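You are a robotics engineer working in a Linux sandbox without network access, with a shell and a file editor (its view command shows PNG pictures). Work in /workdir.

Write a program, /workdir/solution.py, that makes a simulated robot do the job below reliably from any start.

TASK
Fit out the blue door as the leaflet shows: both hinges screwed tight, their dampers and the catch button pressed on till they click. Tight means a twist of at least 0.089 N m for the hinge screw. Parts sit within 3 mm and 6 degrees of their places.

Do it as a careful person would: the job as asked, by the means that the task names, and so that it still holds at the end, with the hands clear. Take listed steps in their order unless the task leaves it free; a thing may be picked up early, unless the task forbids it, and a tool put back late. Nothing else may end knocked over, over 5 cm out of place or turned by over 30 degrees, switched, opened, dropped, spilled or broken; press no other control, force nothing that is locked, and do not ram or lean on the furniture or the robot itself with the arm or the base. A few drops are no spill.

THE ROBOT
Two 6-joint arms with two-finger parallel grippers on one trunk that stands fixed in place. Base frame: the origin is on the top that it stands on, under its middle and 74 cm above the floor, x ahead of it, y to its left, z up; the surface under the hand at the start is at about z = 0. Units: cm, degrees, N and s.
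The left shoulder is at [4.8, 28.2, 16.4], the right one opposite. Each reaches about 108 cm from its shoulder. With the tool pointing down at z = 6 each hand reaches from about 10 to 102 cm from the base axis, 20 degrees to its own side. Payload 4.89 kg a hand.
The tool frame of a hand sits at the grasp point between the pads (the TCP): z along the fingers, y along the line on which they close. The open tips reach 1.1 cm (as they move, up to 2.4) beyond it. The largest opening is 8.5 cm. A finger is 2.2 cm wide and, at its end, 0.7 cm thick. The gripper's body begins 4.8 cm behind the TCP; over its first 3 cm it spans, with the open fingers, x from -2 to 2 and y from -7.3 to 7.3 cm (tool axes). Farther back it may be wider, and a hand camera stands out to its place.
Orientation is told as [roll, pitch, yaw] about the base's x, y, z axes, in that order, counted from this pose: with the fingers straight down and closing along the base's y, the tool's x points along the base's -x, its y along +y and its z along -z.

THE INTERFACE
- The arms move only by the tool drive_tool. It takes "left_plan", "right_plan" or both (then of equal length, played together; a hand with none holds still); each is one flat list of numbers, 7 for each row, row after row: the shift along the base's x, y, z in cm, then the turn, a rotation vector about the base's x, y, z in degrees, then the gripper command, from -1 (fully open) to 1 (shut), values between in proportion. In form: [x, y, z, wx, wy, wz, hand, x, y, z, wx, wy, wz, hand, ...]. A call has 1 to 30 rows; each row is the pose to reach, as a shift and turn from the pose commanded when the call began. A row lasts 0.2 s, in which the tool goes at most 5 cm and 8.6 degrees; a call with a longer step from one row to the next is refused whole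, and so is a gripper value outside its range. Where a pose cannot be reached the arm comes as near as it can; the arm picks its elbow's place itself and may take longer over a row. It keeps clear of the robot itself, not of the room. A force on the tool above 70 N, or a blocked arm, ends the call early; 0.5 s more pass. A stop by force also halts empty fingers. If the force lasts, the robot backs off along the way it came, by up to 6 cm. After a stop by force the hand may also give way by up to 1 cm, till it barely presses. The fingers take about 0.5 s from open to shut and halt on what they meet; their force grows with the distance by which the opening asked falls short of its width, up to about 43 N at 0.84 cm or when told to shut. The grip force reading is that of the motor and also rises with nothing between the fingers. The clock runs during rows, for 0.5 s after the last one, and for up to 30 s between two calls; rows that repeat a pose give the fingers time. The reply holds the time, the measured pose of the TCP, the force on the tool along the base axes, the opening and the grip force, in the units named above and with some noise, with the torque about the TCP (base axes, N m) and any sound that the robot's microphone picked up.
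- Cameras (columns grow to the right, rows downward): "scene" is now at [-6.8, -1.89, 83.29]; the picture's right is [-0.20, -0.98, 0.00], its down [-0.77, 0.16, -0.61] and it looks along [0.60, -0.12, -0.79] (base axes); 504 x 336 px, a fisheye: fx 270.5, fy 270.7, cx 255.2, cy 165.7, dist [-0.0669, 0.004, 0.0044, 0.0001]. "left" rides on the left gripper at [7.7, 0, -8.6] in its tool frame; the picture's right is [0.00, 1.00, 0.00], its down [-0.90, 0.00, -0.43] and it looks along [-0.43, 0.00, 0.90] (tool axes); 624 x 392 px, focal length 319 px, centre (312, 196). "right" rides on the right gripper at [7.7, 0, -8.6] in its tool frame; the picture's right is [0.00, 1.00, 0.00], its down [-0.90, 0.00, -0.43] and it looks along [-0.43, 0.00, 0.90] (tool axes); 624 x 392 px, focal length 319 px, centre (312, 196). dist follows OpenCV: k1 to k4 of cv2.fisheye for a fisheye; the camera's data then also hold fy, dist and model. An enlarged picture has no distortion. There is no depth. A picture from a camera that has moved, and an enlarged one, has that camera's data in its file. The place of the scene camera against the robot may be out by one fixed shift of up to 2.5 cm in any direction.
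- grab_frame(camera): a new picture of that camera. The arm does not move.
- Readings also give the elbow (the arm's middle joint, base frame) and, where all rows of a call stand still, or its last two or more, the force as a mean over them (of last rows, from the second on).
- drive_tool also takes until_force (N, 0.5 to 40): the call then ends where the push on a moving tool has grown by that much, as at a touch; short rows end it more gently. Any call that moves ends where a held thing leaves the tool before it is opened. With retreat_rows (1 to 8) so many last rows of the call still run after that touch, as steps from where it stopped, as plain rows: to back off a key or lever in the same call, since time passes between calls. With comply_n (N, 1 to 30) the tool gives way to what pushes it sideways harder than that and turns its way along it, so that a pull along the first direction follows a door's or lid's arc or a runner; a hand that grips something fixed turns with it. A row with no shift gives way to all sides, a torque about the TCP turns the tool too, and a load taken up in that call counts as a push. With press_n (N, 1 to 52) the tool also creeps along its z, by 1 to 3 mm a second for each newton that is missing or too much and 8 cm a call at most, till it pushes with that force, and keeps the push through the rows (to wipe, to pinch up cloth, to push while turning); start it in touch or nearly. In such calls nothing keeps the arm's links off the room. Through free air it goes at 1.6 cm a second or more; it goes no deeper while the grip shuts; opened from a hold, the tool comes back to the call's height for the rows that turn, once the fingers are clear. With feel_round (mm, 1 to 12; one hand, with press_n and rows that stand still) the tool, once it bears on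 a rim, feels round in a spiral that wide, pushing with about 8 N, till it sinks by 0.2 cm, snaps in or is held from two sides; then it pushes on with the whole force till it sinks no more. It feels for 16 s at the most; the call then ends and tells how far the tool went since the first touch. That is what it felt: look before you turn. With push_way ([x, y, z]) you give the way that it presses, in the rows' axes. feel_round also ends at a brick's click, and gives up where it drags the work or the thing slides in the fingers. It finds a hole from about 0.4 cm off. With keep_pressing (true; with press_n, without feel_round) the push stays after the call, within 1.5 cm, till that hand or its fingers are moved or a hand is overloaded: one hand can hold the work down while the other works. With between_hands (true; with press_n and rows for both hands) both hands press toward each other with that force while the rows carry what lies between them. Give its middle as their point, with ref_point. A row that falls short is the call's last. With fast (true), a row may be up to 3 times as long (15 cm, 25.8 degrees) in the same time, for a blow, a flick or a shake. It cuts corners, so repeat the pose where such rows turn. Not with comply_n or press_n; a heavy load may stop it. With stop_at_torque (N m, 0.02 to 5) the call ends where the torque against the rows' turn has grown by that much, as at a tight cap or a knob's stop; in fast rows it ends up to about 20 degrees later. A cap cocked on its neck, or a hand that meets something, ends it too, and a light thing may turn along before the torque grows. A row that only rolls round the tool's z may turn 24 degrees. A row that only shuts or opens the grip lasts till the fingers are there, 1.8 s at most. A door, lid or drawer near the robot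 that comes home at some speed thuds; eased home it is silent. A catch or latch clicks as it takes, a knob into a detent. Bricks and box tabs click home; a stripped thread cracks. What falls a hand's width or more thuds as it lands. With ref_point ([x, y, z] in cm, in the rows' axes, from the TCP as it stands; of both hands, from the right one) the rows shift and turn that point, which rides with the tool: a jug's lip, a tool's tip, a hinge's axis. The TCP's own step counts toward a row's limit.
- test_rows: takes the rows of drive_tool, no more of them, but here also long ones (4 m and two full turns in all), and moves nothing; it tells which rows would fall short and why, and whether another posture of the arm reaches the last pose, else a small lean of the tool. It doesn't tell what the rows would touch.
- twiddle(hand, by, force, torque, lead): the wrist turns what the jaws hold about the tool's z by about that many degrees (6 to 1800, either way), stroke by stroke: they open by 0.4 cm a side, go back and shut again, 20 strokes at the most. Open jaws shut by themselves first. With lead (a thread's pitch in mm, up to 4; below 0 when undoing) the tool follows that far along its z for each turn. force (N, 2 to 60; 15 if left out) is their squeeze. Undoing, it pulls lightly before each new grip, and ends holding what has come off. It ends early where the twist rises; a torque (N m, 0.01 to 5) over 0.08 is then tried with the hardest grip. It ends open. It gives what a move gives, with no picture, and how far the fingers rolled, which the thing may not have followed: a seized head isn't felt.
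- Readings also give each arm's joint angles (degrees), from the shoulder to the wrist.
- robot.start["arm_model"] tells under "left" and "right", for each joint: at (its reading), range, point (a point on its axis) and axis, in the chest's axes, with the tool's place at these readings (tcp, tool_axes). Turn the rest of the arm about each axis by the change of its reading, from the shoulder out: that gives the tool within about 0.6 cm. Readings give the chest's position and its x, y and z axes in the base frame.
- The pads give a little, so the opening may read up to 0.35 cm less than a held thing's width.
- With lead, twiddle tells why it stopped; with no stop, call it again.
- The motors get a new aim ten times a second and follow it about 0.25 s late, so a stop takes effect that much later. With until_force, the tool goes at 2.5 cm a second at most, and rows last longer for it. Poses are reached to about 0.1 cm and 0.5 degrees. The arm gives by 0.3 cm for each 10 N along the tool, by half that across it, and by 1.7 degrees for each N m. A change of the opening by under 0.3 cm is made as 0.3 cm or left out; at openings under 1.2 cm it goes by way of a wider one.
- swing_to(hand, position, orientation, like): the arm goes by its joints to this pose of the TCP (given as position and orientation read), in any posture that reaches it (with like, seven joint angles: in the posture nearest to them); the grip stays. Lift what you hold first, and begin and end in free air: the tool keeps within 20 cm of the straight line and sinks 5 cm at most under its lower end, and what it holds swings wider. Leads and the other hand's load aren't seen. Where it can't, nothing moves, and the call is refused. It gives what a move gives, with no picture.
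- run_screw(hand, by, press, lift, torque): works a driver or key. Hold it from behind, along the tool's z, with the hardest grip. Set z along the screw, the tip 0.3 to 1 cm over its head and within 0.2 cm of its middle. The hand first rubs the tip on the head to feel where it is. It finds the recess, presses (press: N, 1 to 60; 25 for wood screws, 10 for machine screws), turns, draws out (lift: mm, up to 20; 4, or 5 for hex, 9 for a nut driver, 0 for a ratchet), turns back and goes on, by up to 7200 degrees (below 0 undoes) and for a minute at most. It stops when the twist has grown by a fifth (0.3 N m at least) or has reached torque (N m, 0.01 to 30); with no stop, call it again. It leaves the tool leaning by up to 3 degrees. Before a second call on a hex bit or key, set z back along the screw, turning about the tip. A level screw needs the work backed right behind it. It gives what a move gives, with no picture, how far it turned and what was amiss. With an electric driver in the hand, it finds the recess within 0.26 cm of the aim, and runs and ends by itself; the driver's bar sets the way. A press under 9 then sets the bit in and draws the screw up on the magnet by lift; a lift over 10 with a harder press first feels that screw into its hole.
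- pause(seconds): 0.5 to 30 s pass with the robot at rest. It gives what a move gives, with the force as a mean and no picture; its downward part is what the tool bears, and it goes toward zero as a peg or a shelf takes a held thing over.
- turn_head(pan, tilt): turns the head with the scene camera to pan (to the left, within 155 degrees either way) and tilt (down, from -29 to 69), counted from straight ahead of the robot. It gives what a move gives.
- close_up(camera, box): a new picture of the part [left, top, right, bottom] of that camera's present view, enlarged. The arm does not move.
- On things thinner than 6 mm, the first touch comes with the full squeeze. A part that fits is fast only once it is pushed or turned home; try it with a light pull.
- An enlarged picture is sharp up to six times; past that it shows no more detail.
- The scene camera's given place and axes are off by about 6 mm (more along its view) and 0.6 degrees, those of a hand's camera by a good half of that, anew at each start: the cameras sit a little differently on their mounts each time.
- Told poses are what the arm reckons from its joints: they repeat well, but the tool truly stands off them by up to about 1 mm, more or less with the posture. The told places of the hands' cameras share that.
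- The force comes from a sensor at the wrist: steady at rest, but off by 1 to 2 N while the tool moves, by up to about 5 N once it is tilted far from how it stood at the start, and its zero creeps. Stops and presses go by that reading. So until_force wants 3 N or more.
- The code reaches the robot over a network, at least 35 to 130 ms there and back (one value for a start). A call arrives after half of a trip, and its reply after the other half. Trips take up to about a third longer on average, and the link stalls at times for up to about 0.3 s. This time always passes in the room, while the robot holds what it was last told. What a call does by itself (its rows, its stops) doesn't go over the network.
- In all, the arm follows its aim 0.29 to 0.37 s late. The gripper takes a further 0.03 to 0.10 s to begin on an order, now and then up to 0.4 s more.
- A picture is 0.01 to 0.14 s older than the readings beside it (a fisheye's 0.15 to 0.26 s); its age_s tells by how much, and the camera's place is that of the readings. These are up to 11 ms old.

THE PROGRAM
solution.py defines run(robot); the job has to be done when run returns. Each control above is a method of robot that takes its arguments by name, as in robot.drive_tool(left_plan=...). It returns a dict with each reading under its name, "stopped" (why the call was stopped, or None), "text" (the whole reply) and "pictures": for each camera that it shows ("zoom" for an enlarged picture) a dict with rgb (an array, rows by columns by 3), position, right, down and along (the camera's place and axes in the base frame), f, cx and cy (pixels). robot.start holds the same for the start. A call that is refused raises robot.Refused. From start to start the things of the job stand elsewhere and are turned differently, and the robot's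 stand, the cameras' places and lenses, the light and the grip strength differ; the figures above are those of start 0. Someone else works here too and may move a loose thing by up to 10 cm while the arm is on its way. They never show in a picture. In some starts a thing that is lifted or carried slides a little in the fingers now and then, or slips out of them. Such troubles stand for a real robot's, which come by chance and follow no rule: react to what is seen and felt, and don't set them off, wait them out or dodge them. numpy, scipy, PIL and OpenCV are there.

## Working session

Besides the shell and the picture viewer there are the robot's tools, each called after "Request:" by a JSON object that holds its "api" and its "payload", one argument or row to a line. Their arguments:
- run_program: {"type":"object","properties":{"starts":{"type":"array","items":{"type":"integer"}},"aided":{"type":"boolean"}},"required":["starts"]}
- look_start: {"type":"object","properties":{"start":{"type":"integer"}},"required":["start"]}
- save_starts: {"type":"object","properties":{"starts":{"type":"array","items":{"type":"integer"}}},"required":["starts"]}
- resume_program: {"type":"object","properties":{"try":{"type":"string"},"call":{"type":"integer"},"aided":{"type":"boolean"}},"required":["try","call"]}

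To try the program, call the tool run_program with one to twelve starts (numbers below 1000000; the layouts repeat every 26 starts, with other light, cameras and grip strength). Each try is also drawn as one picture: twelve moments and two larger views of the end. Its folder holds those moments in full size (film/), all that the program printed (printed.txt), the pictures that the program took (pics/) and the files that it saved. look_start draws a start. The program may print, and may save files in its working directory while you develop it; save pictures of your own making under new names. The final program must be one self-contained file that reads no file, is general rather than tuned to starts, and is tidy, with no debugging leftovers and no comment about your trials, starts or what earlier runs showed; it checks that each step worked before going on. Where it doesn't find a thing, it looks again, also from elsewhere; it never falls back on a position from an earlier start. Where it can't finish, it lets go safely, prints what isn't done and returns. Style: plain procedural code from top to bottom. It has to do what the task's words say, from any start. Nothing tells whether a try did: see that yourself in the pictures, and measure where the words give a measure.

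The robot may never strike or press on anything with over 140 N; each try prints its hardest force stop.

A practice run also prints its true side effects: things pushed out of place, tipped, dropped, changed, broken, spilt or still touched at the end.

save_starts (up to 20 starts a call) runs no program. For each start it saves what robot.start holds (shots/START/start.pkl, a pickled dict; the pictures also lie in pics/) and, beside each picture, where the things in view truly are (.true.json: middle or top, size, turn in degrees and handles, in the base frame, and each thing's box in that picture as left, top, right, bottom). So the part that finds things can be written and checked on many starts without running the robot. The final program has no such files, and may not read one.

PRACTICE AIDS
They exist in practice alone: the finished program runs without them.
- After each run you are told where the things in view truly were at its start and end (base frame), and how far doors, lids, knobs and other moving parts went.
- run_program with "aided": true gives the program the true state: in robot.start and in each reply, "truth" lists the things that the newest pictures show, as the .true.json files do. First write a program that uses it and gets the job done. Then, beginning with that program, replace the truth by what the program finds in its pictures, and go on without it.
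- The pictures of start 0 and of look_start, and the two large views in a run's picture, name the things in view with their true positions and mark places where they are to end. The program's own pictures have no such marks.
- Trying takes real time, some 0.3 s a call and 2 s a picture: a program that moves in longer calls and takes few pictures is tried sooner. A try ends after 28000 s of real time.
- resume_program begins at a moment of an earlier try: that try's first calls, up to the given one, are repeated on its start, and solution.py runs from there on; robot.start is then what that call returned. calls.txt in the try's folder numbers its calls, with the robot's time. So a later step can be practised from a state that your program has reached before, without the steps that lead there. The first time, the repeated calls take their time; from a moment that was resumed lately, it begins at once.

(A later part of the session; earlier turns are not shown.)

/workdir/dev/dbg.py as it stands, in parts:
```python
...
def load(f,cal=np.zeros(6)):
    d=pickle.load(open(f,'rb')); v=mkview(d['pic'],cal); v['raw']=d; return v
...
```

View /tmp/a.png

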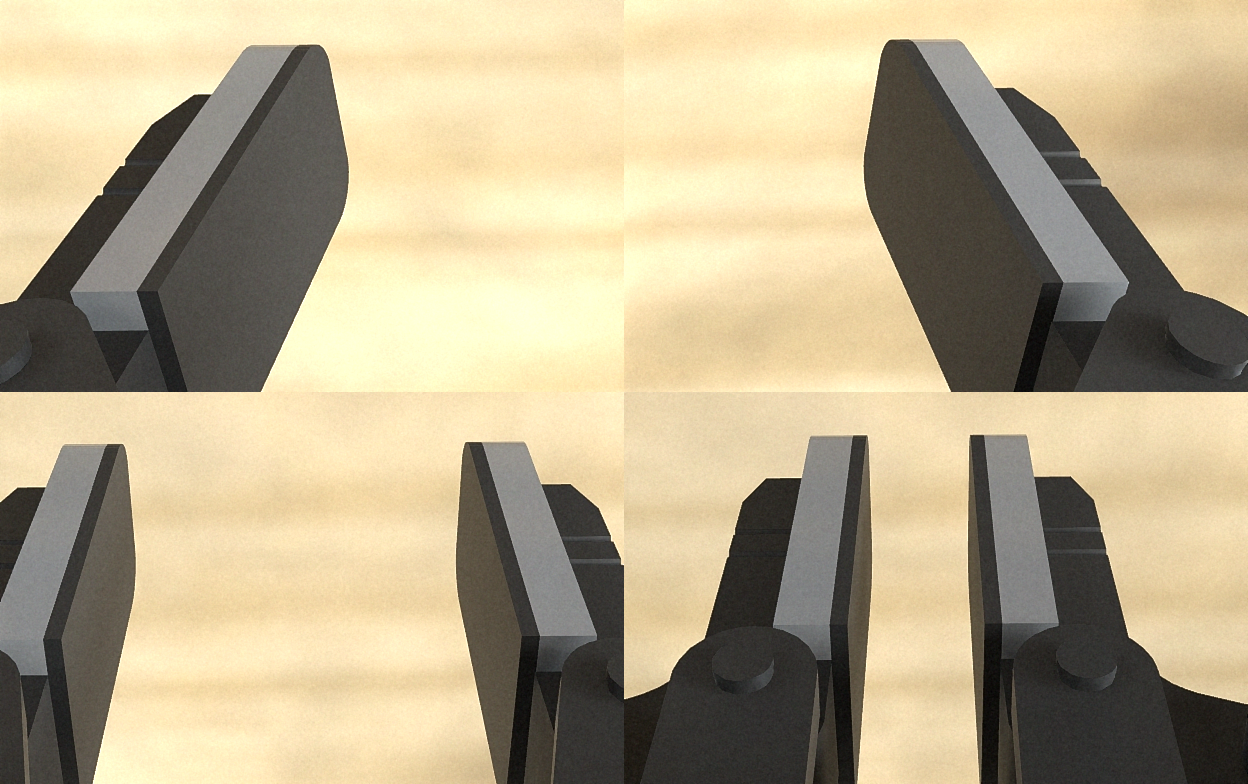

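```bash
cd /workdir; ls; ls dev; cat dev/vis.py
```

```text
data
dev
pics
runs
shots
solution.py
start0
arm.py
calib1.py
calib2.py
calib3.py
calib4.py
cals.pkl
dbg.py
devhooks.py
e1.py
e2.py
e3.py
e4.py
e5.py
lib0.py
mont.py
t.py
vis.py
import cv2
import numpy as np
from scipy import ndimage
from scipy.optimize import least_squares
from scipy.spatial import ConvexHull
from scipy.spatial.transform import Rotation

X, Y, Z = np.eye(3)

# ---------------------------------------------------------------- geometry

def unit(v):
    v = np.asarray(v, float)
    return v / np.linalg.norm(v)


def turn(vector):
    """Rotation matrix of a rotation vector in degrees."""
    return cv2.Rodrigues(np.radians(np.asarray(vector, float)))[0]


def turn_vector(R):
    return Rotation.from_matrix(R).as_rotvec(degrees=True)


def angle(a, b):
    return np.degrees(np.arccos(np.clip(unit(a) @ unit(b), -1, 1)))


def pose(R=np.eye(3), p=(0, 0, 0)):
    T = np.eye(4)
    T[:3, :3], T[:3, 3] = R, p
    return T


def shift(p):
    return pose(p=p)


def spin(vector):
    return pose(turn(vector))


def inverse(T):
    return pose(T[:3, :3].T, -T[:3, :3].T @ T[:3, 3])


def apply(T, points):
    return np.asarray(points, float) @ T[:3, :3].T + T[:3, 3]


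def nudge(x):
    """Pose of six numbers: a shift in cm and a rotation vector in degrees."""
    return pose(turn(x[3:6]), x[:3])

# ---------------------------------------------------------------- shapes

def circle(radius, z, x=0.0, y=0.0, n=32):
    a = np.arange(n) * 2 * np.pi / n
    return np.c_[x + radius * np.cos(a), y + radius * np.sin(a), np.full(n, z)]


def lathe(*rings, x=0.0, y=0.0):
    return np.vstack([circle(r, z, x, y) for r, z in rings])


def block(xs, ys, zs, rounding=0.0):
    r = rounding
    corners = np.array([[x, y, z] for x in (xs[0] + r, xs[1] - r) for y in (ys[0] + r, ys[1] - r) for z in (zs[0] + r, zs[1] - r)])
    if not r:
        return corners
    ways = np.array([unit(w) for w in np.ndindex(3, 3, 3) if max(w) == 2])
    middle = corners.mean(0)
    return np.vstack([c + r * ways * np.sign(c - middle) for c in corners])


def solid(points):
    return {"points": points, "planes": np.unique(ConvexHull(points).equations.round(5), axis=0)}


def shape(solids, rims=(), holes=()):
    """Convex solids give the outline; rims and holes are sharp closed edges that face the z axis."""
    return {"solids": [solid(s) for s in solids], "loops": [(l, 0) for l in rims] + [(l, 1) for l in holes]}


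def hidden(planes, eye, points, slack):
    """Whether a convex solid, shrunk by slack, lies between the eye and each point."""
    a = planes[:, :3] @ eye + planes[:, 3] + slack
    b = (points - eye) @ planes[:, :3].T
    with np.errstate(divide="ignore", invalid="ignore"):
        t = -a / b
    enter = np.where(b < 0, t, 0).max(1)
    leave = np.where(b >= 0, t, 1).min(1)
    return enter < np.minimum(leave, 1)

# ---------------------------------------------------------------- pictures

def tones(rgb):
    """Log brightness, warmth (red over blue) and tint (green) of a picture."""
    l = np.log(rgb.astype(np.float32) + 12)
    return np.dstack([l.mean(2), l[..., 0] - l[..., 2], l[..., 1] - (l[..., 0] + l[..., 2]) / 2])


def slopes(view, level):
    if level not in view["slopes"]:
        image = view["tones"] * np.float32([1, 2, 2])
        for _ in range(level):
            image = cv2.pyrDown(image)
        image = cv2.GaussianBlur(image, (0, 0), 0.8)
        image[..., 1:] = cv2.GaussianBlur(image[..., 1:], (0, 0), 0.7)
        view["slopes"][level] = [cv2.Sobel(image, cv2.CV_32F, *d, scale=0.125) for d in ((1, 0), (0, 1))]
    return view["slopes"][level]


def pixels(view, points):
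    """Pixels of points given in the camera's frame."""
    return points[..., :2] / points[..., 2:] * view["f"] + view["centre"]


def project(view, points):
    return pixels(view, apply(inverse(view["camera"]), points))


def sample(image, uv):
    uv = uv.astype(np.float32)
    return cv2.remap(image, uv[..., 0], uv[..., 1], cv2.INTER_LINEAR, borderMode=cv2.BORDER_REPLICATE)


def contour(model, T, view, step):
    """Visible edge points of a model at T in the camera's frame, with outward normals in the picture."""
    eye = inverse(T)[:3, 3]
    loops = []
    for s in model["solids"]:
        order = cv2.convexHull(pixels(view, apply(T, s["points"])).astype(np.float32), returnPoints=False)[:, 0]
        loops.append((s["points"][order], 0, 0.012))
    loops += [(l, dark, model.get("sunk", 0.1)) for l, dark in model["loops"] if eye[2] - l[0, 2] > 0.3 * np.linalg.norm(eye - l[0])]
    points, normals, darks, slacks = [], [], [], []
    for loop, dark, slack in loops:
        uv = pixels(view, apply(T, loop))
        d = np.roll(uv, -1, 0) - uv
        length = np.linalg.norm(d, axis=1) + 1e-9
        ends = np.cumsum(length)
        n = max(10, int(ends[-1] * np.linalg.norm(eye - loop[0]) / view["f"] / step))
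        s = (np.arange(n) + 0.5) * ends[-1] / n
        i = np.searchsorted(ends, s)
        part = (1 - (ends[i] - s) / length[i])[:, None]
        points.append(loop[i] * (1 - part) + np.roll(loop, -1, 0)[i] * part)
        way = np.sign(np.sum(uv[:, 0] * d[:, 1] - uv[:, 1] * d[:, 0]))
        normals.append(way * np.c_[d[i, 1], -d[i, 0]] / length[i, None])
        darks.append(np.full(n, dark))
        slacks.append(np.full(n, slack))
    points, normals, darks, slacks = (np.concatenate(a) for a in (points, normals, darks, slacks))
    seen = apply(T, points)
    uv = pixels(view, seen)
    keep = (seen[:, 2] > 1) & (uv > 4).all(1) & (uv < np.array(view["tones"].shape[1::-1]) - 5).all(1)
    for s in model["solids"]:
        keep &= ~hidden(s["planes"], eye, points, slacks[:, None])
    for planes in view.get("screens", ()):
        keep &= ~hidden(planes, np.zeros(3), seen, 0.0)
    return points[keep], normals[keep], darks[keep]


def edge_strength(view, uv, normals, darks, reach, n):
    """Contrast across lines of 2n+1 samples that run reach pixels either way along the normals."""
    level = int(np.clip(np.round(np.log2(reach / n)), 0, 3))
    line = uv[:, None] + normals[:, None] * (np.arange(-n, n + 1) * reach / n)[None, :, None]
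    gx, gy = (sample(g, line / 2 ** level) for g in slopes(view, level))
    nx, ny = normals[:, 0, None, None], normals[:, 1, None, None]
    across, along = gx * nx + gy * ny, gy * nx - gx * ny
    strength = np.linalg.norm(across, axis=2) - 0.6 * np.linalg.norm(along, axis=2)
    strength[(darks[:, None] > 0) & (across[..., 0] < 0)] = 0
    return np.maximum(strength, 0)


def find_edges(view, uv, normals, darks, reach):
    """The four clearest edges on each line: their offsets in pixels, and weights from 0 to 1."""
    n = int(np.clip(reach * 1.3, 4, 14))
    s = edge_strength(view, uv, normals, darks, reach, n)
    before, here, after = s[:, :-2], s[:, 1:-1], s[:, 2:]
    peak = np.where((here > before) & (here >= after), here, 0)
    offset = np.arange(1 - n, n) + 0.5 * (before - after) / np.minimum(before - 2 * here + after, -1e-6)
    best = np.argsort(-peak, axis=1)[:, :4]
    peak = np.take_along_axis(peak, best, 1)
    weight = peak ** 2 / (peak ** 2 + 0.03 ** 2) * np.sqrt(peak / (peak[:, :1] + 1e-6))
    return np.take_along_axis(np.clip(offset, -n, n), best, 1) * reach / n, weight


def align(sights, spread, reaches, step=0.12, x=None):
    """Find the numbers x that lay models on the edges in the pictures.

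    A sight is a model, a view and a function of x and the view that gives the model's pose in
    the camera's frame. spread is the doubt about each number, and reaches tell how far (cm)
    edges are sought, pass by pass. Returns x and the share of the outlines that lies on an edge.
    """
    spread = np.asarray(spread, float)
    x = np.zeros(len(spread)) if x is None else x.copy()
    share = 0.0
    for reach in reaches:
        slope, offsets, weights = [], [], []
        for model, view, place in sights:
            T = place(x, view)
            points, normals, darks = contour(model, T, view, max(step, reach / 2))
            if not len(points):
                continue
            seen = apply(T, points)
            uv = pixels(view, seen)
            scale = np.median(seen[:, 2]) / view["f"]
            offset, weight = find_edges(view, uv, normals, darks, max(reach / scale, 2.5))
            moved = [pixels(view, apply(place(x + d, view), points)) - uv for d in np.eye(len(x)) * 1e-3]
            slope.append(np.einsum("kij,ij->ik", np.array(moved), normals) * scale / 1e-3)
            offsets.append(offset * scale)
            weights.append(weight)
        if not slope:
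            return x, 0.0
        J, offsets, weights = np.vstack(slope), np.vstack(offsets), np.vstack(weights)
        dx = np.zeros(len(x))
        for width in reach * np.array([0.6, 0.5, 0.4, 0.33, 0.27, 0.22]):
            near = weights * np.exp(-0.5 * ((offsets - (J @ dx)[:, None]) / width) ** 2)
            w = near / (near.sum(1, keepdims=True) + 0.15)
            trust = 0.1 / width ** 2
            H = trust * J.T @ (J * w.sum(1)[:, None]) + np.diag(spread ** -2)
            dx = np.linalg.solve(H, trust * J.T @ (w * offsets).sum(1) - x / spread ** 2)
        x += dx
        share = near.max(1).mean()
    return x, share
```

```bash
cd /workdir; cat dev/arm.py; cat dev/devhooks.py; cat dev/dbg.py; cat dev/e5.py; cat dev/calib4.py
```

```text
# ---------------------------------------------------------------- the arms

DOWN = np.diag([-1.0, 1.0, -1.0])
MOUNT = pose(np.array([[0, 1, 0], [-0.9027, 0, -0.4303], [-0.4303, 0, 0.9027]]).T, [7.67, 0, -8.62])
WIDEST = 8.5
OTHER = {"left": "right", "right": "left"}
state = {}


def call(name, **arguments):
    reply = getattr(state["robot"], name)(**arguments)
    if "left_position" in reply:
        state["reply"] = reply
    return reply


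def reading(hand, name):
    return np.array(state["reply"][f"{hand}_{name}"], float)


def tool(hand):
    R = Rotation.from_euler("xyz", reading(hand, "orientation"), degrees=True).as_matrix()
    return pose(R @ DOWN, reading(hand, "position"))


def tip_length(opening):
    """How far the fingertips reach beyond the tool point."""
    return np.sqrt(5.749 ** 2 - (opening / 2 - 0.57) ** 2) - 3.3


def facing(yaw, pitch=0.0, roll=0.0):
    """The hand pointing down, turned about the vertical; pitch lifts the camera's side."""
    return turn(yaw * Z) @ turn(pitch * Y) @ turn(roll * X) @ DOWN


def lean_and_twist(R):
    """Split an orientation into a twist about the vertical and a lean that follows it."""
    axis = np.cross(-Z, R[:, 2])
    lean = axis * angle(-Z, R[:, 2]) / max(np.linalg.norm(axis), 1e-9)
    return lean, turn_vector(turn(-lean) @ R @ DOWN)[2]


def arm_pose(hand, joints):
    """Pose of the tool at these joint angles, with each joint's point and axis."""
    model = state["robot"].start["arm_model"][hand]
    T = shift(state["robot"].start["chest position"])
    points, axes = [], []
    for i in (0, 1, 3, 4, 5, 6):
        point, axis = np.array(model["point"][i]), unit(model["axis"][i])
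        points.append(apply(T, point))
        axes.append(T[:3, :3] @ axis)
        R = turn(axis * (joints[i] - model["at"][i]))
        T = T @ pose(R, point - R @ point)
    return T @ pose(np.array(model["tool_axes"]).T, model["tcp"]), np.array(points), np.array(axes)


def solve_joints(hand, T, joints):
    """Joint angles near the given ones that put the tool at T; None if there are none."""
    joints = joints.copy()
    for _ in range(30):
        now, points, axes = arm_pose(hand, joints)
        miss = np.r_[T[:3, 3] - now[:3, 3], 20 * np.radians(turn_vector(T[:3, :3] @ now[:3, :3].T))]
        if np.linalg.norm(miss) < 0.1:
            return joints
        J = np.c_[np.cross(axes, now[:3, 3] - points), 20 * axes].T
        move = np.degrees(np.linalg.solve(J.T @ J + np.eye(6), J.T @ miss))
        joints[[0, 1, 3, 4, 5, 6]] += move / max(1, np.abs(move).max() / 20)
    return None


def way_between(hand, A, B, joints, pace=1.0):
    """Poses from A to B, a row apart, twisting the way round that the wrist allows, and the joints at B."""
    (lean_a, twist_a), (lean_b, twist_b) = lean_and_twist(A[:3, :3]), lean_and_twist(B[:3, :3])
    limits = np.array(state["robot"].start["arm_model"][hand]["range"])
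    short = (twist_b - twist_a + 180) % 360 - 180
    for twist in (short, short - 360 * np.sign(short)):
        n = int(max(np.linalg.norm(B[:3, 3] - A[:3, 3]) / 4, (np.linalg.norm(lean_b - lean_a) + abs(twist)) / 8) / pace) + 1
        poses = [pose(turn(lean_a + s * (lean_b - lean_a)) @ turn((twist_a + s * twist) * Z) @ DOWN,
                      A[:3, 3] + s * (B[:3, 3] - A[:3, 3])) for s in np.arange(1, n + 1) / n]
        q = joints
        for T in poses[::-1][::max(3, n // 8)][::-1]:
            q = solve_joints(hand, T, q)
            if q is None or (q[:6] < limits[:6, 0]).any() or (q[:6] > limits[:6, 1]).any():
                break
        else:
            if abs(q[6]) < limits[6, 1] - 2:
                return poses, q
    return None, None


def rows(start, poses, opening):
    plan = []
    for T in poses:
        plan += [*(T[:3, 3] - start[:3, 3]), *turn_vector(T[:3, :3] @ start[:3, :3].T), 1 - 2 * opening / WIDEST]
    return [float(v) for v in plan]


def play(hand, poses, **options):
    return call("drive_tool", **{hand + "_plan": rows(tool(hand), poses, state["opening"][hand])}, **options)


def miss(hand, T):
    now = tool(hand)
    return np.linalg.norm(T[:3, 3] - now[:3, 3]), np.linalg.norm(turn_vector(T[:3, :3] @ now[:3, :3].T))


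def move(hand, T, pace=1.0, exact=False):
    """Go straight to T. Tells whether the tool got there."""
    poses, _ = way_between(hand, tool(hand), T, reading(hand, "joint angles"), pace)
    if poses is None:
        return False
    poses += [T] * 2
    parts = -(-len(poses) // 20)
    for part in np.array_split(np.array(poses), parts):
        if play(hand, part)["stopped"]:
            return False
    for _ in range(3 if exact else 0):
        far, askew = miss(hand, T)
        if far > 1 or askew > 3 or (far < 0.03 and askew < 0.2):
            break
        play(hand, [T] * 2)
    far, askew = miss(hand, T)
    return far < 0.5 and askew < 2


def set_fingers(hand, opening):
    state["opening"][hand] = float(np.clip(opening, 0, WIDEST))
    play(hand, [tool(hand)] * 3)
    return float(reading(hand, "width"))

# ---------------------------------------------------------------- the cameras

def camera(hand, T=None):
    return (tool(hand) if T is None else T) @ state["mount"][hand]


def snap(hand, box=None):
    """A picture from a hand's camera, whole or enlarged."""
    if box is None:
        picture = call("grab_frame", camera=hand)["pictures"][hand]
    else:
        picture = call("close_up", camera=hand, box=[int(round(b)) for b in box])["pictures"]["zoom"]
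    view = {"hand": hand, "tool": tool(hand), "camera": camera(hand), "f": picture["f"], "rgb": picture["rgb"],
            "centre": np.array([picture["cx"], picture["cy"]]) - 0.5, "tones": tones(picture["rgb"]), "slopes": {},
            "opening": float(reading(hand, "width"))}
    record(view)  # DEV
    return view


def snap_at(hand, point, radius):
    """An enlarged picture that shows radius cm around a point."""
    lens = state["robot"].start["pictures"][hand]
    size = np.array(lens["rgb"].shape[1::-1])
    seen = apply(inverse(camera(hand)), point)
    half = size / size[1] * np.clip(lens["f"] * radius / seen[2], size[1] / 12, size[1] / 2)
    middle = np.clip(seen[:2] / seen[2] * lens["f"] + [lens["cx"], lens["cy"]], half, size - half)
    return snap(hand, np.r_[middle - half, middle + half])


def viewpoint(hand, point, R, distance, above=9.0):
    """The tool pose of orientation R whose camera sees the point so many degrees above its axis, away from the fingers."""
    mount = state["mount"][hand]
    ray = R @ mount[:3, :3] @ turn(above * X) @ Z
    return pose(R, point - distance * ray - R @ mount[:3, 3])
import pickle, time
def record(view):
    n = state["shots"] = state.get("shots", 0) + 1
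    view["n"] = n
    d = {k: v for k, v in view.items() if k not in ("tones", "slopes", "screens", "rgb", "masks")}
    d["tag"] = state.get("tag", "")
    d["other"] = tool(OTHER[view["hand"]])
    d["other_opening"] = float(reading(OTHER[view["hand"]], "width"))
    d["jpg"] = cv2.imencode(".png", view["rgb"][..., ::-1])[1]
    pickle.dump(d, open("v%03d_%s.pkl" % (n, d["tag"]), "wb"))
def tag(t): state["tag"] = t
def brief(h, r=None):
    r = r or state["reply"]
    skip = ("clock", "left_", "right_", "chest", "head pan", "left joints", "right joints")
    extra = [l for l in r["text"].split("\n") if not l.startswith(skip)]
    return "t=%.0f p=%s o=%s F=%s T=%s w=%s g=%s stop=%s %s" % (r["clock"], r[h + "_position"], r[h + "_orientation"], r.get(h + "_mean force", r[h + "_contact_force"]), r[h + "_torque"], r[h + "_width"], r[h + "_finger_force"], r["stopped"], extra)
def begin0(robot):
    state.update(robot=robot, reply=robot.start, opening={h: WIDEST for h in OTHER}, mount={h: MOUNT for h in OTHER})
np.set_printoptions(suppress=True, linewidth=200, precision=3)
import pickle, numpy as np, cv2
from vis import *
np.set_printoptions(suppress=True,linewidth=200,precision=3)
def mkview(p,cal=np.zeros(6)):
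    A=np.stack([p['right'],p['down'],p['along']],1); U,_,V=np.linalg.svd(A)
    told=pose(U@V,p['position'])
    return dict(told=told,camera=told@nudge(cal),f=p['f'],centre=np.array([p['cx'],p['cy']]),rgb=p['rgb'],tones=tones(p['rgb']),slopes={})
def load(f,cal=np.zeros(6)):
    d=pickle.load(open(f,'rb')); v=mkview(d['pic'],cal); v['raw']=d; return v
def draw(view,model,T,im=None,col=(0,255,0),step=0.06,up=1,gain=1.0):
    if im is None: im=cv2.resize(np.clip(view['rgb'][...,::-1]*float(gain),0,255).astype(np.uint8),None,fx=up,fy=up,interpolation=cv2.INTER_CUBIC)
    pts,n,d=contour(model,T,view,step)
    for u in pixels(view,apply(T,pts)):
        u=(u+0.5)*up-0.5
        x,y=int(round(u[0])),int(round(u[1]))
        im[y:y+1+(up>1),x:x+1+(up>1)]=col
    return im
def tile(ims,cols,out,sc=1.0):
    h=max(i.shape[0] for i in ims); w=max(i.shape[1] for i in ims)
    ims=[np.pad(i,((0,h-i.shape[0]),(0,w-i.shape[1]),(0,0))) for i in ims]
    while len(ims)%cols: ims.append(ims[0]*0)
    m=np.vstack([np.hstack(ims[i:i+cols]) for i in range(0,len(ims),cols)])
    if sc!=1: m=cv2.resize(m,None,fx=sc,fy=sc,interpolation=cv2.INTER_AREA)
    cv2.imwrite(out,m)
def loadv(f):
    d=pickle.load(open(f,'rb')); d['rgb']=cv2.imdecode(d['jpg'],1)[...,::-1].copy(); d['tones']=tones(d['rgb']); d['slopes']={}; d['file']=f; return d
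import glob
def loadall(pat): return [loadv(f) for f in sorted(glob.glob(pat))]
def run(robot):
    begin0(robot)
    door=[t for t in robot.start['truth'] if 'door' in t['name']][0]
    D=pose(turn((door['yaw']+90)*Z),door['centre'][:2]+[1.8])
    for h in OTHER:
        T=tool(h); T[2,3]=37; move(h,T)
    move('left',pose(facing(0),[36,32,33])); move('right',pose(facing(0),[44,-34,33]))
    for h,ps in (('left',[([19.4,35.2,3],0),([19.4,35.2,3],90),([19.4,35.2,3],170),([19.4,29.6,3],0),([22.2,50.3,3],0),([22.2,50.3,3],150),([24,43,3],0),([46,-8,4],0)]),('right',[([19.4,35.2,3],0),([25,-36,4],0),([25,-36,4],90),([24,-33,4],90),([25,-36,4],-90),([23.6,-17,3],0)])):
        for p,yaw in ps:
            A=pose(facing(yaw),p[:2]+[20]); B=pose(facing(yaw),p)
            r=call('test_rows',**{h+'_plan':rows(tool(h),[A,B],4)})
            w,q=way_between(h,tool(h),A,reading(h,'joint angles'))
            print(h,p,yaw,q,{k:v for k,v in r.items() if k!='pictures'})
    for h,sg in (('right',-1),('left',1)):
        tag(h+'cal')
        for y,R,dist,ab in [(8.5,facing(0,10),20,9),(-8.5,facing(0,10),20,9),(-8.5,facing(90,10),20,9),(-8.5,facing(-80,10),20,9),(8.5,facing(-80,10),20,9),(8.5,facing(90,10),20,9),(8.5,facing(0,-15),18,5),(-8.5,facing(0,25),18,20),(0,facing(0,15),38,9),(8.5,facing(150,0),16,0),(-8.5,facing(-140,0),16,0),(8.5,facing(0,0,25),16,0),(-8.5,facing(0,0,-25),16,0)]:
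            P=apply(D,[9.5,y,0])
            if y==0: P=D[:3,3]
            if y>0 and dist<20 and False: continue
            ok=move(h,viewpoint(h,P,R,dist,ab)); 
            if not ok: print('fail',h,y,brief(h))
            snap_at(h,P,2.6 if y else 30)
        tag(h+'fing')
        move(h,pose(facing(0),[D[0,3]+20,D[1,3]-8,12]))
        for w in (8.5,4,1.2):
            set_fingers(h,w)
            if w>5:
                for s in(-1,1): snap_at(h,apply(tool(h),[0,s*4.4,0.3]),2)
            else: snap_at(h,apply(tool(h),[0,0,1.3]),2.2)
        set_fingers(h,8.5)
        move(h,pose(facing(0),[36,34*sg,33]))
from dbg import *
exec(open('arm.py').read())
def doormodel(cup=1.755,pil=0.21,ch=0.09,sp=2.6,off=0.55):
    m=shape([block((-12,12),(-14.9,14.9),(-1.8,0))],holes=[circle(cup,-ch,9.75,y) for y in(-8.5,8.5)]+[circle(pil,-ch,9.75-off,y+d) for y in(-8.5,8.5) for d in(-sp,sp)])
    m['sunk']=0.2
    return m
M=doormodel()
def pad(sg,r=0.5,th=0.735,hw=1.1):
    a=np.radians(np.arange(0,91,15))
    o=np.vstack([np.c_[s*(hw-r+r*np.cos(a)),-r+r*np.sin(a)] for s in(-1,1)]+[[[-hw,-3.4],[hw,-3.4]]])
    m=shape([np.vstack([np.c_[o[:,0],np.full(len(o),y*sg),o[:,1]] for y in (0,th)])])
    return m
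if __name__=='__main__':
 PAD={s:pad(s) for s in(-1,1)}
 ims=[];cals={}
 for s,D,yaw in ((0,[36,0],-90),(3,[31,0],-90),(8,[36,0],-90)):
  T0=pose(turn([0,0,yaw+90]),D+[1.8])
  for h in ('right','left'):
    vs=loadall(f'../runs/010_start{s}/v*_{h}cal.pkl')
    if h=='left': vs.pop(9)
    place=lambda x,v: inverse(v['tool']@MOUNT@nudge(x[6:12]))@T0@nudge(x[:6])
    sp=[.3,.3,.03,.01,.01,1,.5,.5,.5,.5,.5,.5]
    x,sh=align([(M,v,place) for v in vs],sp,[1.0,.7,.5,.3,.2,.12,.08,.08,.08],step=0.05)
    print(s,h,x,sh); cals[s,h]=x
    out=[]
    for v in vs:
        y,sh=align([(M,v,lambda y,v:place(x,v)@shift([y[0],y[1],0]))],[.3,.3],[.12,.06,.04],step=0.05); out.append(y*10)
    print(np.array(out).T.round(2))
    fv=list(zip(loadall(f'../runs/010_start{s}/v*_{h}fing.pkl'),([-1],[1],[-1,1],[-1,1])))
    for v,_ in fv:
        b=apply(inverse(MOUNT@nudge(x[6:12])),block((-3,3),(-8,8),(-6,tip_length(v['opening'])-2.8))); v['screens']=[solid(b)['planes']]
    def fplace(sg):
        return lambda z,v: inverse(MOUNT@nudge(x[6:12]))@shift([z[0],z[1]+sg*(v['opening']/2+z[3]),tip_length(v['opening'])+z[2]])
    y2,sh=align([(PAD[sg],v,fplace(sg)) for v,sgs in fv for sg in sgs],[.3,.3,.3,.05],[.3,.2,.12,.08,.05,.05],step=0.05)
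    print('   finger offset under door cal',y2,sh)
    if s==0 and h=='right':
        for v,sgs in fv:
            im=None
            for sg in sgs: im=draw(v,PAD[sg],fplace(sg)(y2,v),im,gain=1.5)
            ims.append(im)
 pickle.dump(cals,open('cals.pkl','wb'))
 tile(ims,2,'/tmp/a.png')
```

```bash
cd /workdir; ls runs; ls runs/004_start0; cat dev/mont.py; python3 -c "
import json
d=json.load(open('data/26/seen.json'));print(json.dumps(d)[:3000])"
```

```text
003_start0
004_start0
005_start26
005_start27
005_start28
005_start29
005_start30
005_start31
005_start32
005_start33
005_start34
005_start35
005_start36
005_start37
006_start38
006_start39
006_start40
006_start41
006_start42
006_start43
006_start44
006_start45
006_start46
006_start47
006_start48
006_start49
007_start50
007_start51
008_start0
009_start0
009_start10
009_start3
010_start0
010_start3
010_start8
bhole0.pkl
bhole0.png
bhole1.pkl
bhole1.png
bhole2.pkl
bhole2.png
button0.pkl
button0.png
button1.pkl
button1.png
button2.pkl
button2.png
calls.txt
cup0.pkl
cup0.png
cup1.pkl
cup1.png
cup2.pkl
cup2.png
damper0.pkl
damper0.png
damper1.pkl
damper1.png
damper2.pkl
damper2.png
damper3.pkl
damper3.png
driver0.pkl
driver0.png
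driver1.pkl
driver1.png
driver2.pkl
driver2.png
film
film.png
hinge0.pkl
hinge0.png
hinge1.pkl
hinge1.png
hinge2.pkl
hinge2.png
hinge3.pkl
hinge3.png
hinge4.pkl
hinge4.png
hinge5.pkl
hinge5.png
leaf1.pkl
leaf1.png
leaf2.pkl
leaf2.png
leaf3.pkl
leaf3.png
leaf4.pkl
leaf4.png
leaf6.pkl
leaf6.png
leaf7.pkl
leaf7.png
pics
printed.txt
screw0.pkl
screw0.png
screw1.pkl
screw1.png
screw2.pkl
screw2.png
solution.py
import sys,cv2,numpy as np
# usage: mont.py out cols files...  (flips pictures so that +x is up unless NOFLIP)
import os
out=sys.argv[1]; cols=int(sys.argv[2]); fs=sys.argv[3:]
sc=float(os.environ.get('SC',1))
a=[]
for f in fs:
    x=cv2.imread(f if f.endswith('.png') or f.endswith('.jpg') else f+'.png')
    if x is None: print('missing',f); continue
    if not os.environ.get('NOFLIP'): x=x[::-1,::-1]
    x=cv2.resize(np.ascontiguousarray(x),(int(624*sc),int(392*sc)),interpolation=cv2.INTER_AREA)
    cv2.putText(x,os.path.basename(f),(4,14),0,0.45,(0,255,255),1)
    a.append(x)
while len(a)%cols: a.append(a[0]*0)
cv2.imwrite(out,np.vstack([np.hstack(a[i:i+cols]) for i in range(0,len(a),cols)]))
[{"name": "top-box door", "centre": [36.0, 0.0, 0.9], "size": [29.8, 24.0, 1.8], "yaw": -90.0, "tilt": 0, "foot_top_z": [0.0, 1.8]}, {"name": "concealed hinge", "centre": [38.5, 40.8, 1.7], "size": [7.1, 8.9, 2.8], "yaw": -39.0, "tilt": 27, "foot_top_z": [-1.6, 5.0]}, {"name": "concealed hinge", "centre": [31.6, 23.2, 1.9], "size": [7.1, 8.9, 2.8], "yaw": -20.0, "tilt": 18, "foot_top_z": [-1.0, 4.8]}, {"name": "hinge screw", "centre": [43.1, -17.2, 0.4], "size": [0.9, 0.9, 1.7], "yaw": 114.0, "tilt": 78, "foot_top_z": [-0.3, 1.0]}, {"name": "hinge screw", "centre": [53.5, -16.6, 0.4], "size": [0.9, 0.9, 1.7], "yaw": 103.0, "tilt": 78, "foot_top_z": [-0.3, 1.0]}, {"name": "hinge screw",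 "centre": [48.1, -40.2, 1.2], "size": [0.9, 0.9, 1.7], "yaw": -12.0, "tilt": 79, "foot_top_z": [0.5, 2.0]}, {"name": "soft-close damper", "centre": [50.0, 33.4, 1.4], "size": [2.3, 3.9, 1.9], "yaw": 24.0, "tilt": 26, "foot_top_z": [0.0, 2.7]}, {"name": "soft-close damper", "centre": [43.4, 26.8, 1.9], "size": [2.3, 3.9, 1.9], "yaw": 38.0, "tilt": 0, "foot_top_z": [0.9, 2.8]}, {"name": "catch button", "centre": [40.3, -26.1, 1.9], "size": [2.0, 2.0, 1.9], "yaw": 87.0, "tilt": 0, "foot_top_z": [0.9, 2.8]}, {"name": "hinge leaflet", "centre": [63.6, 40.4, 13.3], "size": [42.0, 19.3, 26.5], "yaw": -89.0, "tilt": 0, "foot_top_z": [0.0, 26.5]}, {"name": "screw parts board", "centre": [36.4, -33.7, 1.0], "size": [22.0, 27.0, 2.0], "yaw": -79.0, "tilt": 0, "foot_top_z": [0.0, 2.0]}, {"name": "hinge parts board", "centre": [36.0, 29.5, 1.1], "size": [22.0, 27.0, 2.1], "yaw": -90.0, "tilt": 0, "foot_top_z": [0.0, 2.1]}, {"name": "stubby screwdriver", "centre": [30.8, -36.3, 2.6], "size": [9.5, 3.6, 3.3], "yaw": -79.0, "tilt": 0, "foot_top_z": [0.9, 4.2], "handles": [[30.3, -33.8, 2.5]]}, {"name": "hinge screw", "centre": [38.1, -17.0, 0.4], "size": [0.9, 0.9, 1.7], "yaw": 42.0, "tilt": 78, "foot_top_z": [-0.3, 1.0]}]
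```

View /workdir/start0/pics/000_scene.png

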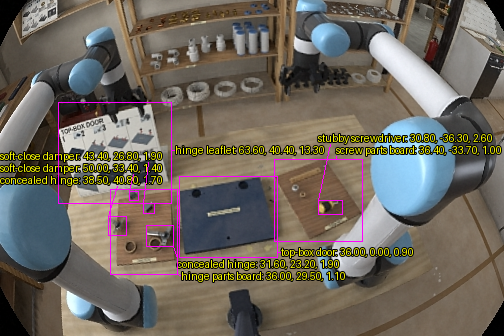

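```bash
cd /workdir/runs/004_start0; python3 ../../dev/mont.py /tmp/a.png 3 hinge0 hinge1 hinge2 hinge3 hinge4 hinge5; python3 ../../dev/mont.py /tmp/b.png 3 damper0 damper1 damper2 damper3 screw0 screw1 screw2 button0 button1 button2 driver0 driver1; ls leaf*; python3 ../../dev/mont.py /tmp/c.png 3 leaf1 leaf2 leaf3 leaf4 leaf6 leaf7
```

```text
leaf1.pkl
leaf1.png
leaf2.pkl
leaf2.png
leaf3.pkl
leaf3.png
leaf4.pkl
leaf4.png
leaf6.pkl
leaf6.png
leaf7.pkl
leaf7.png
```

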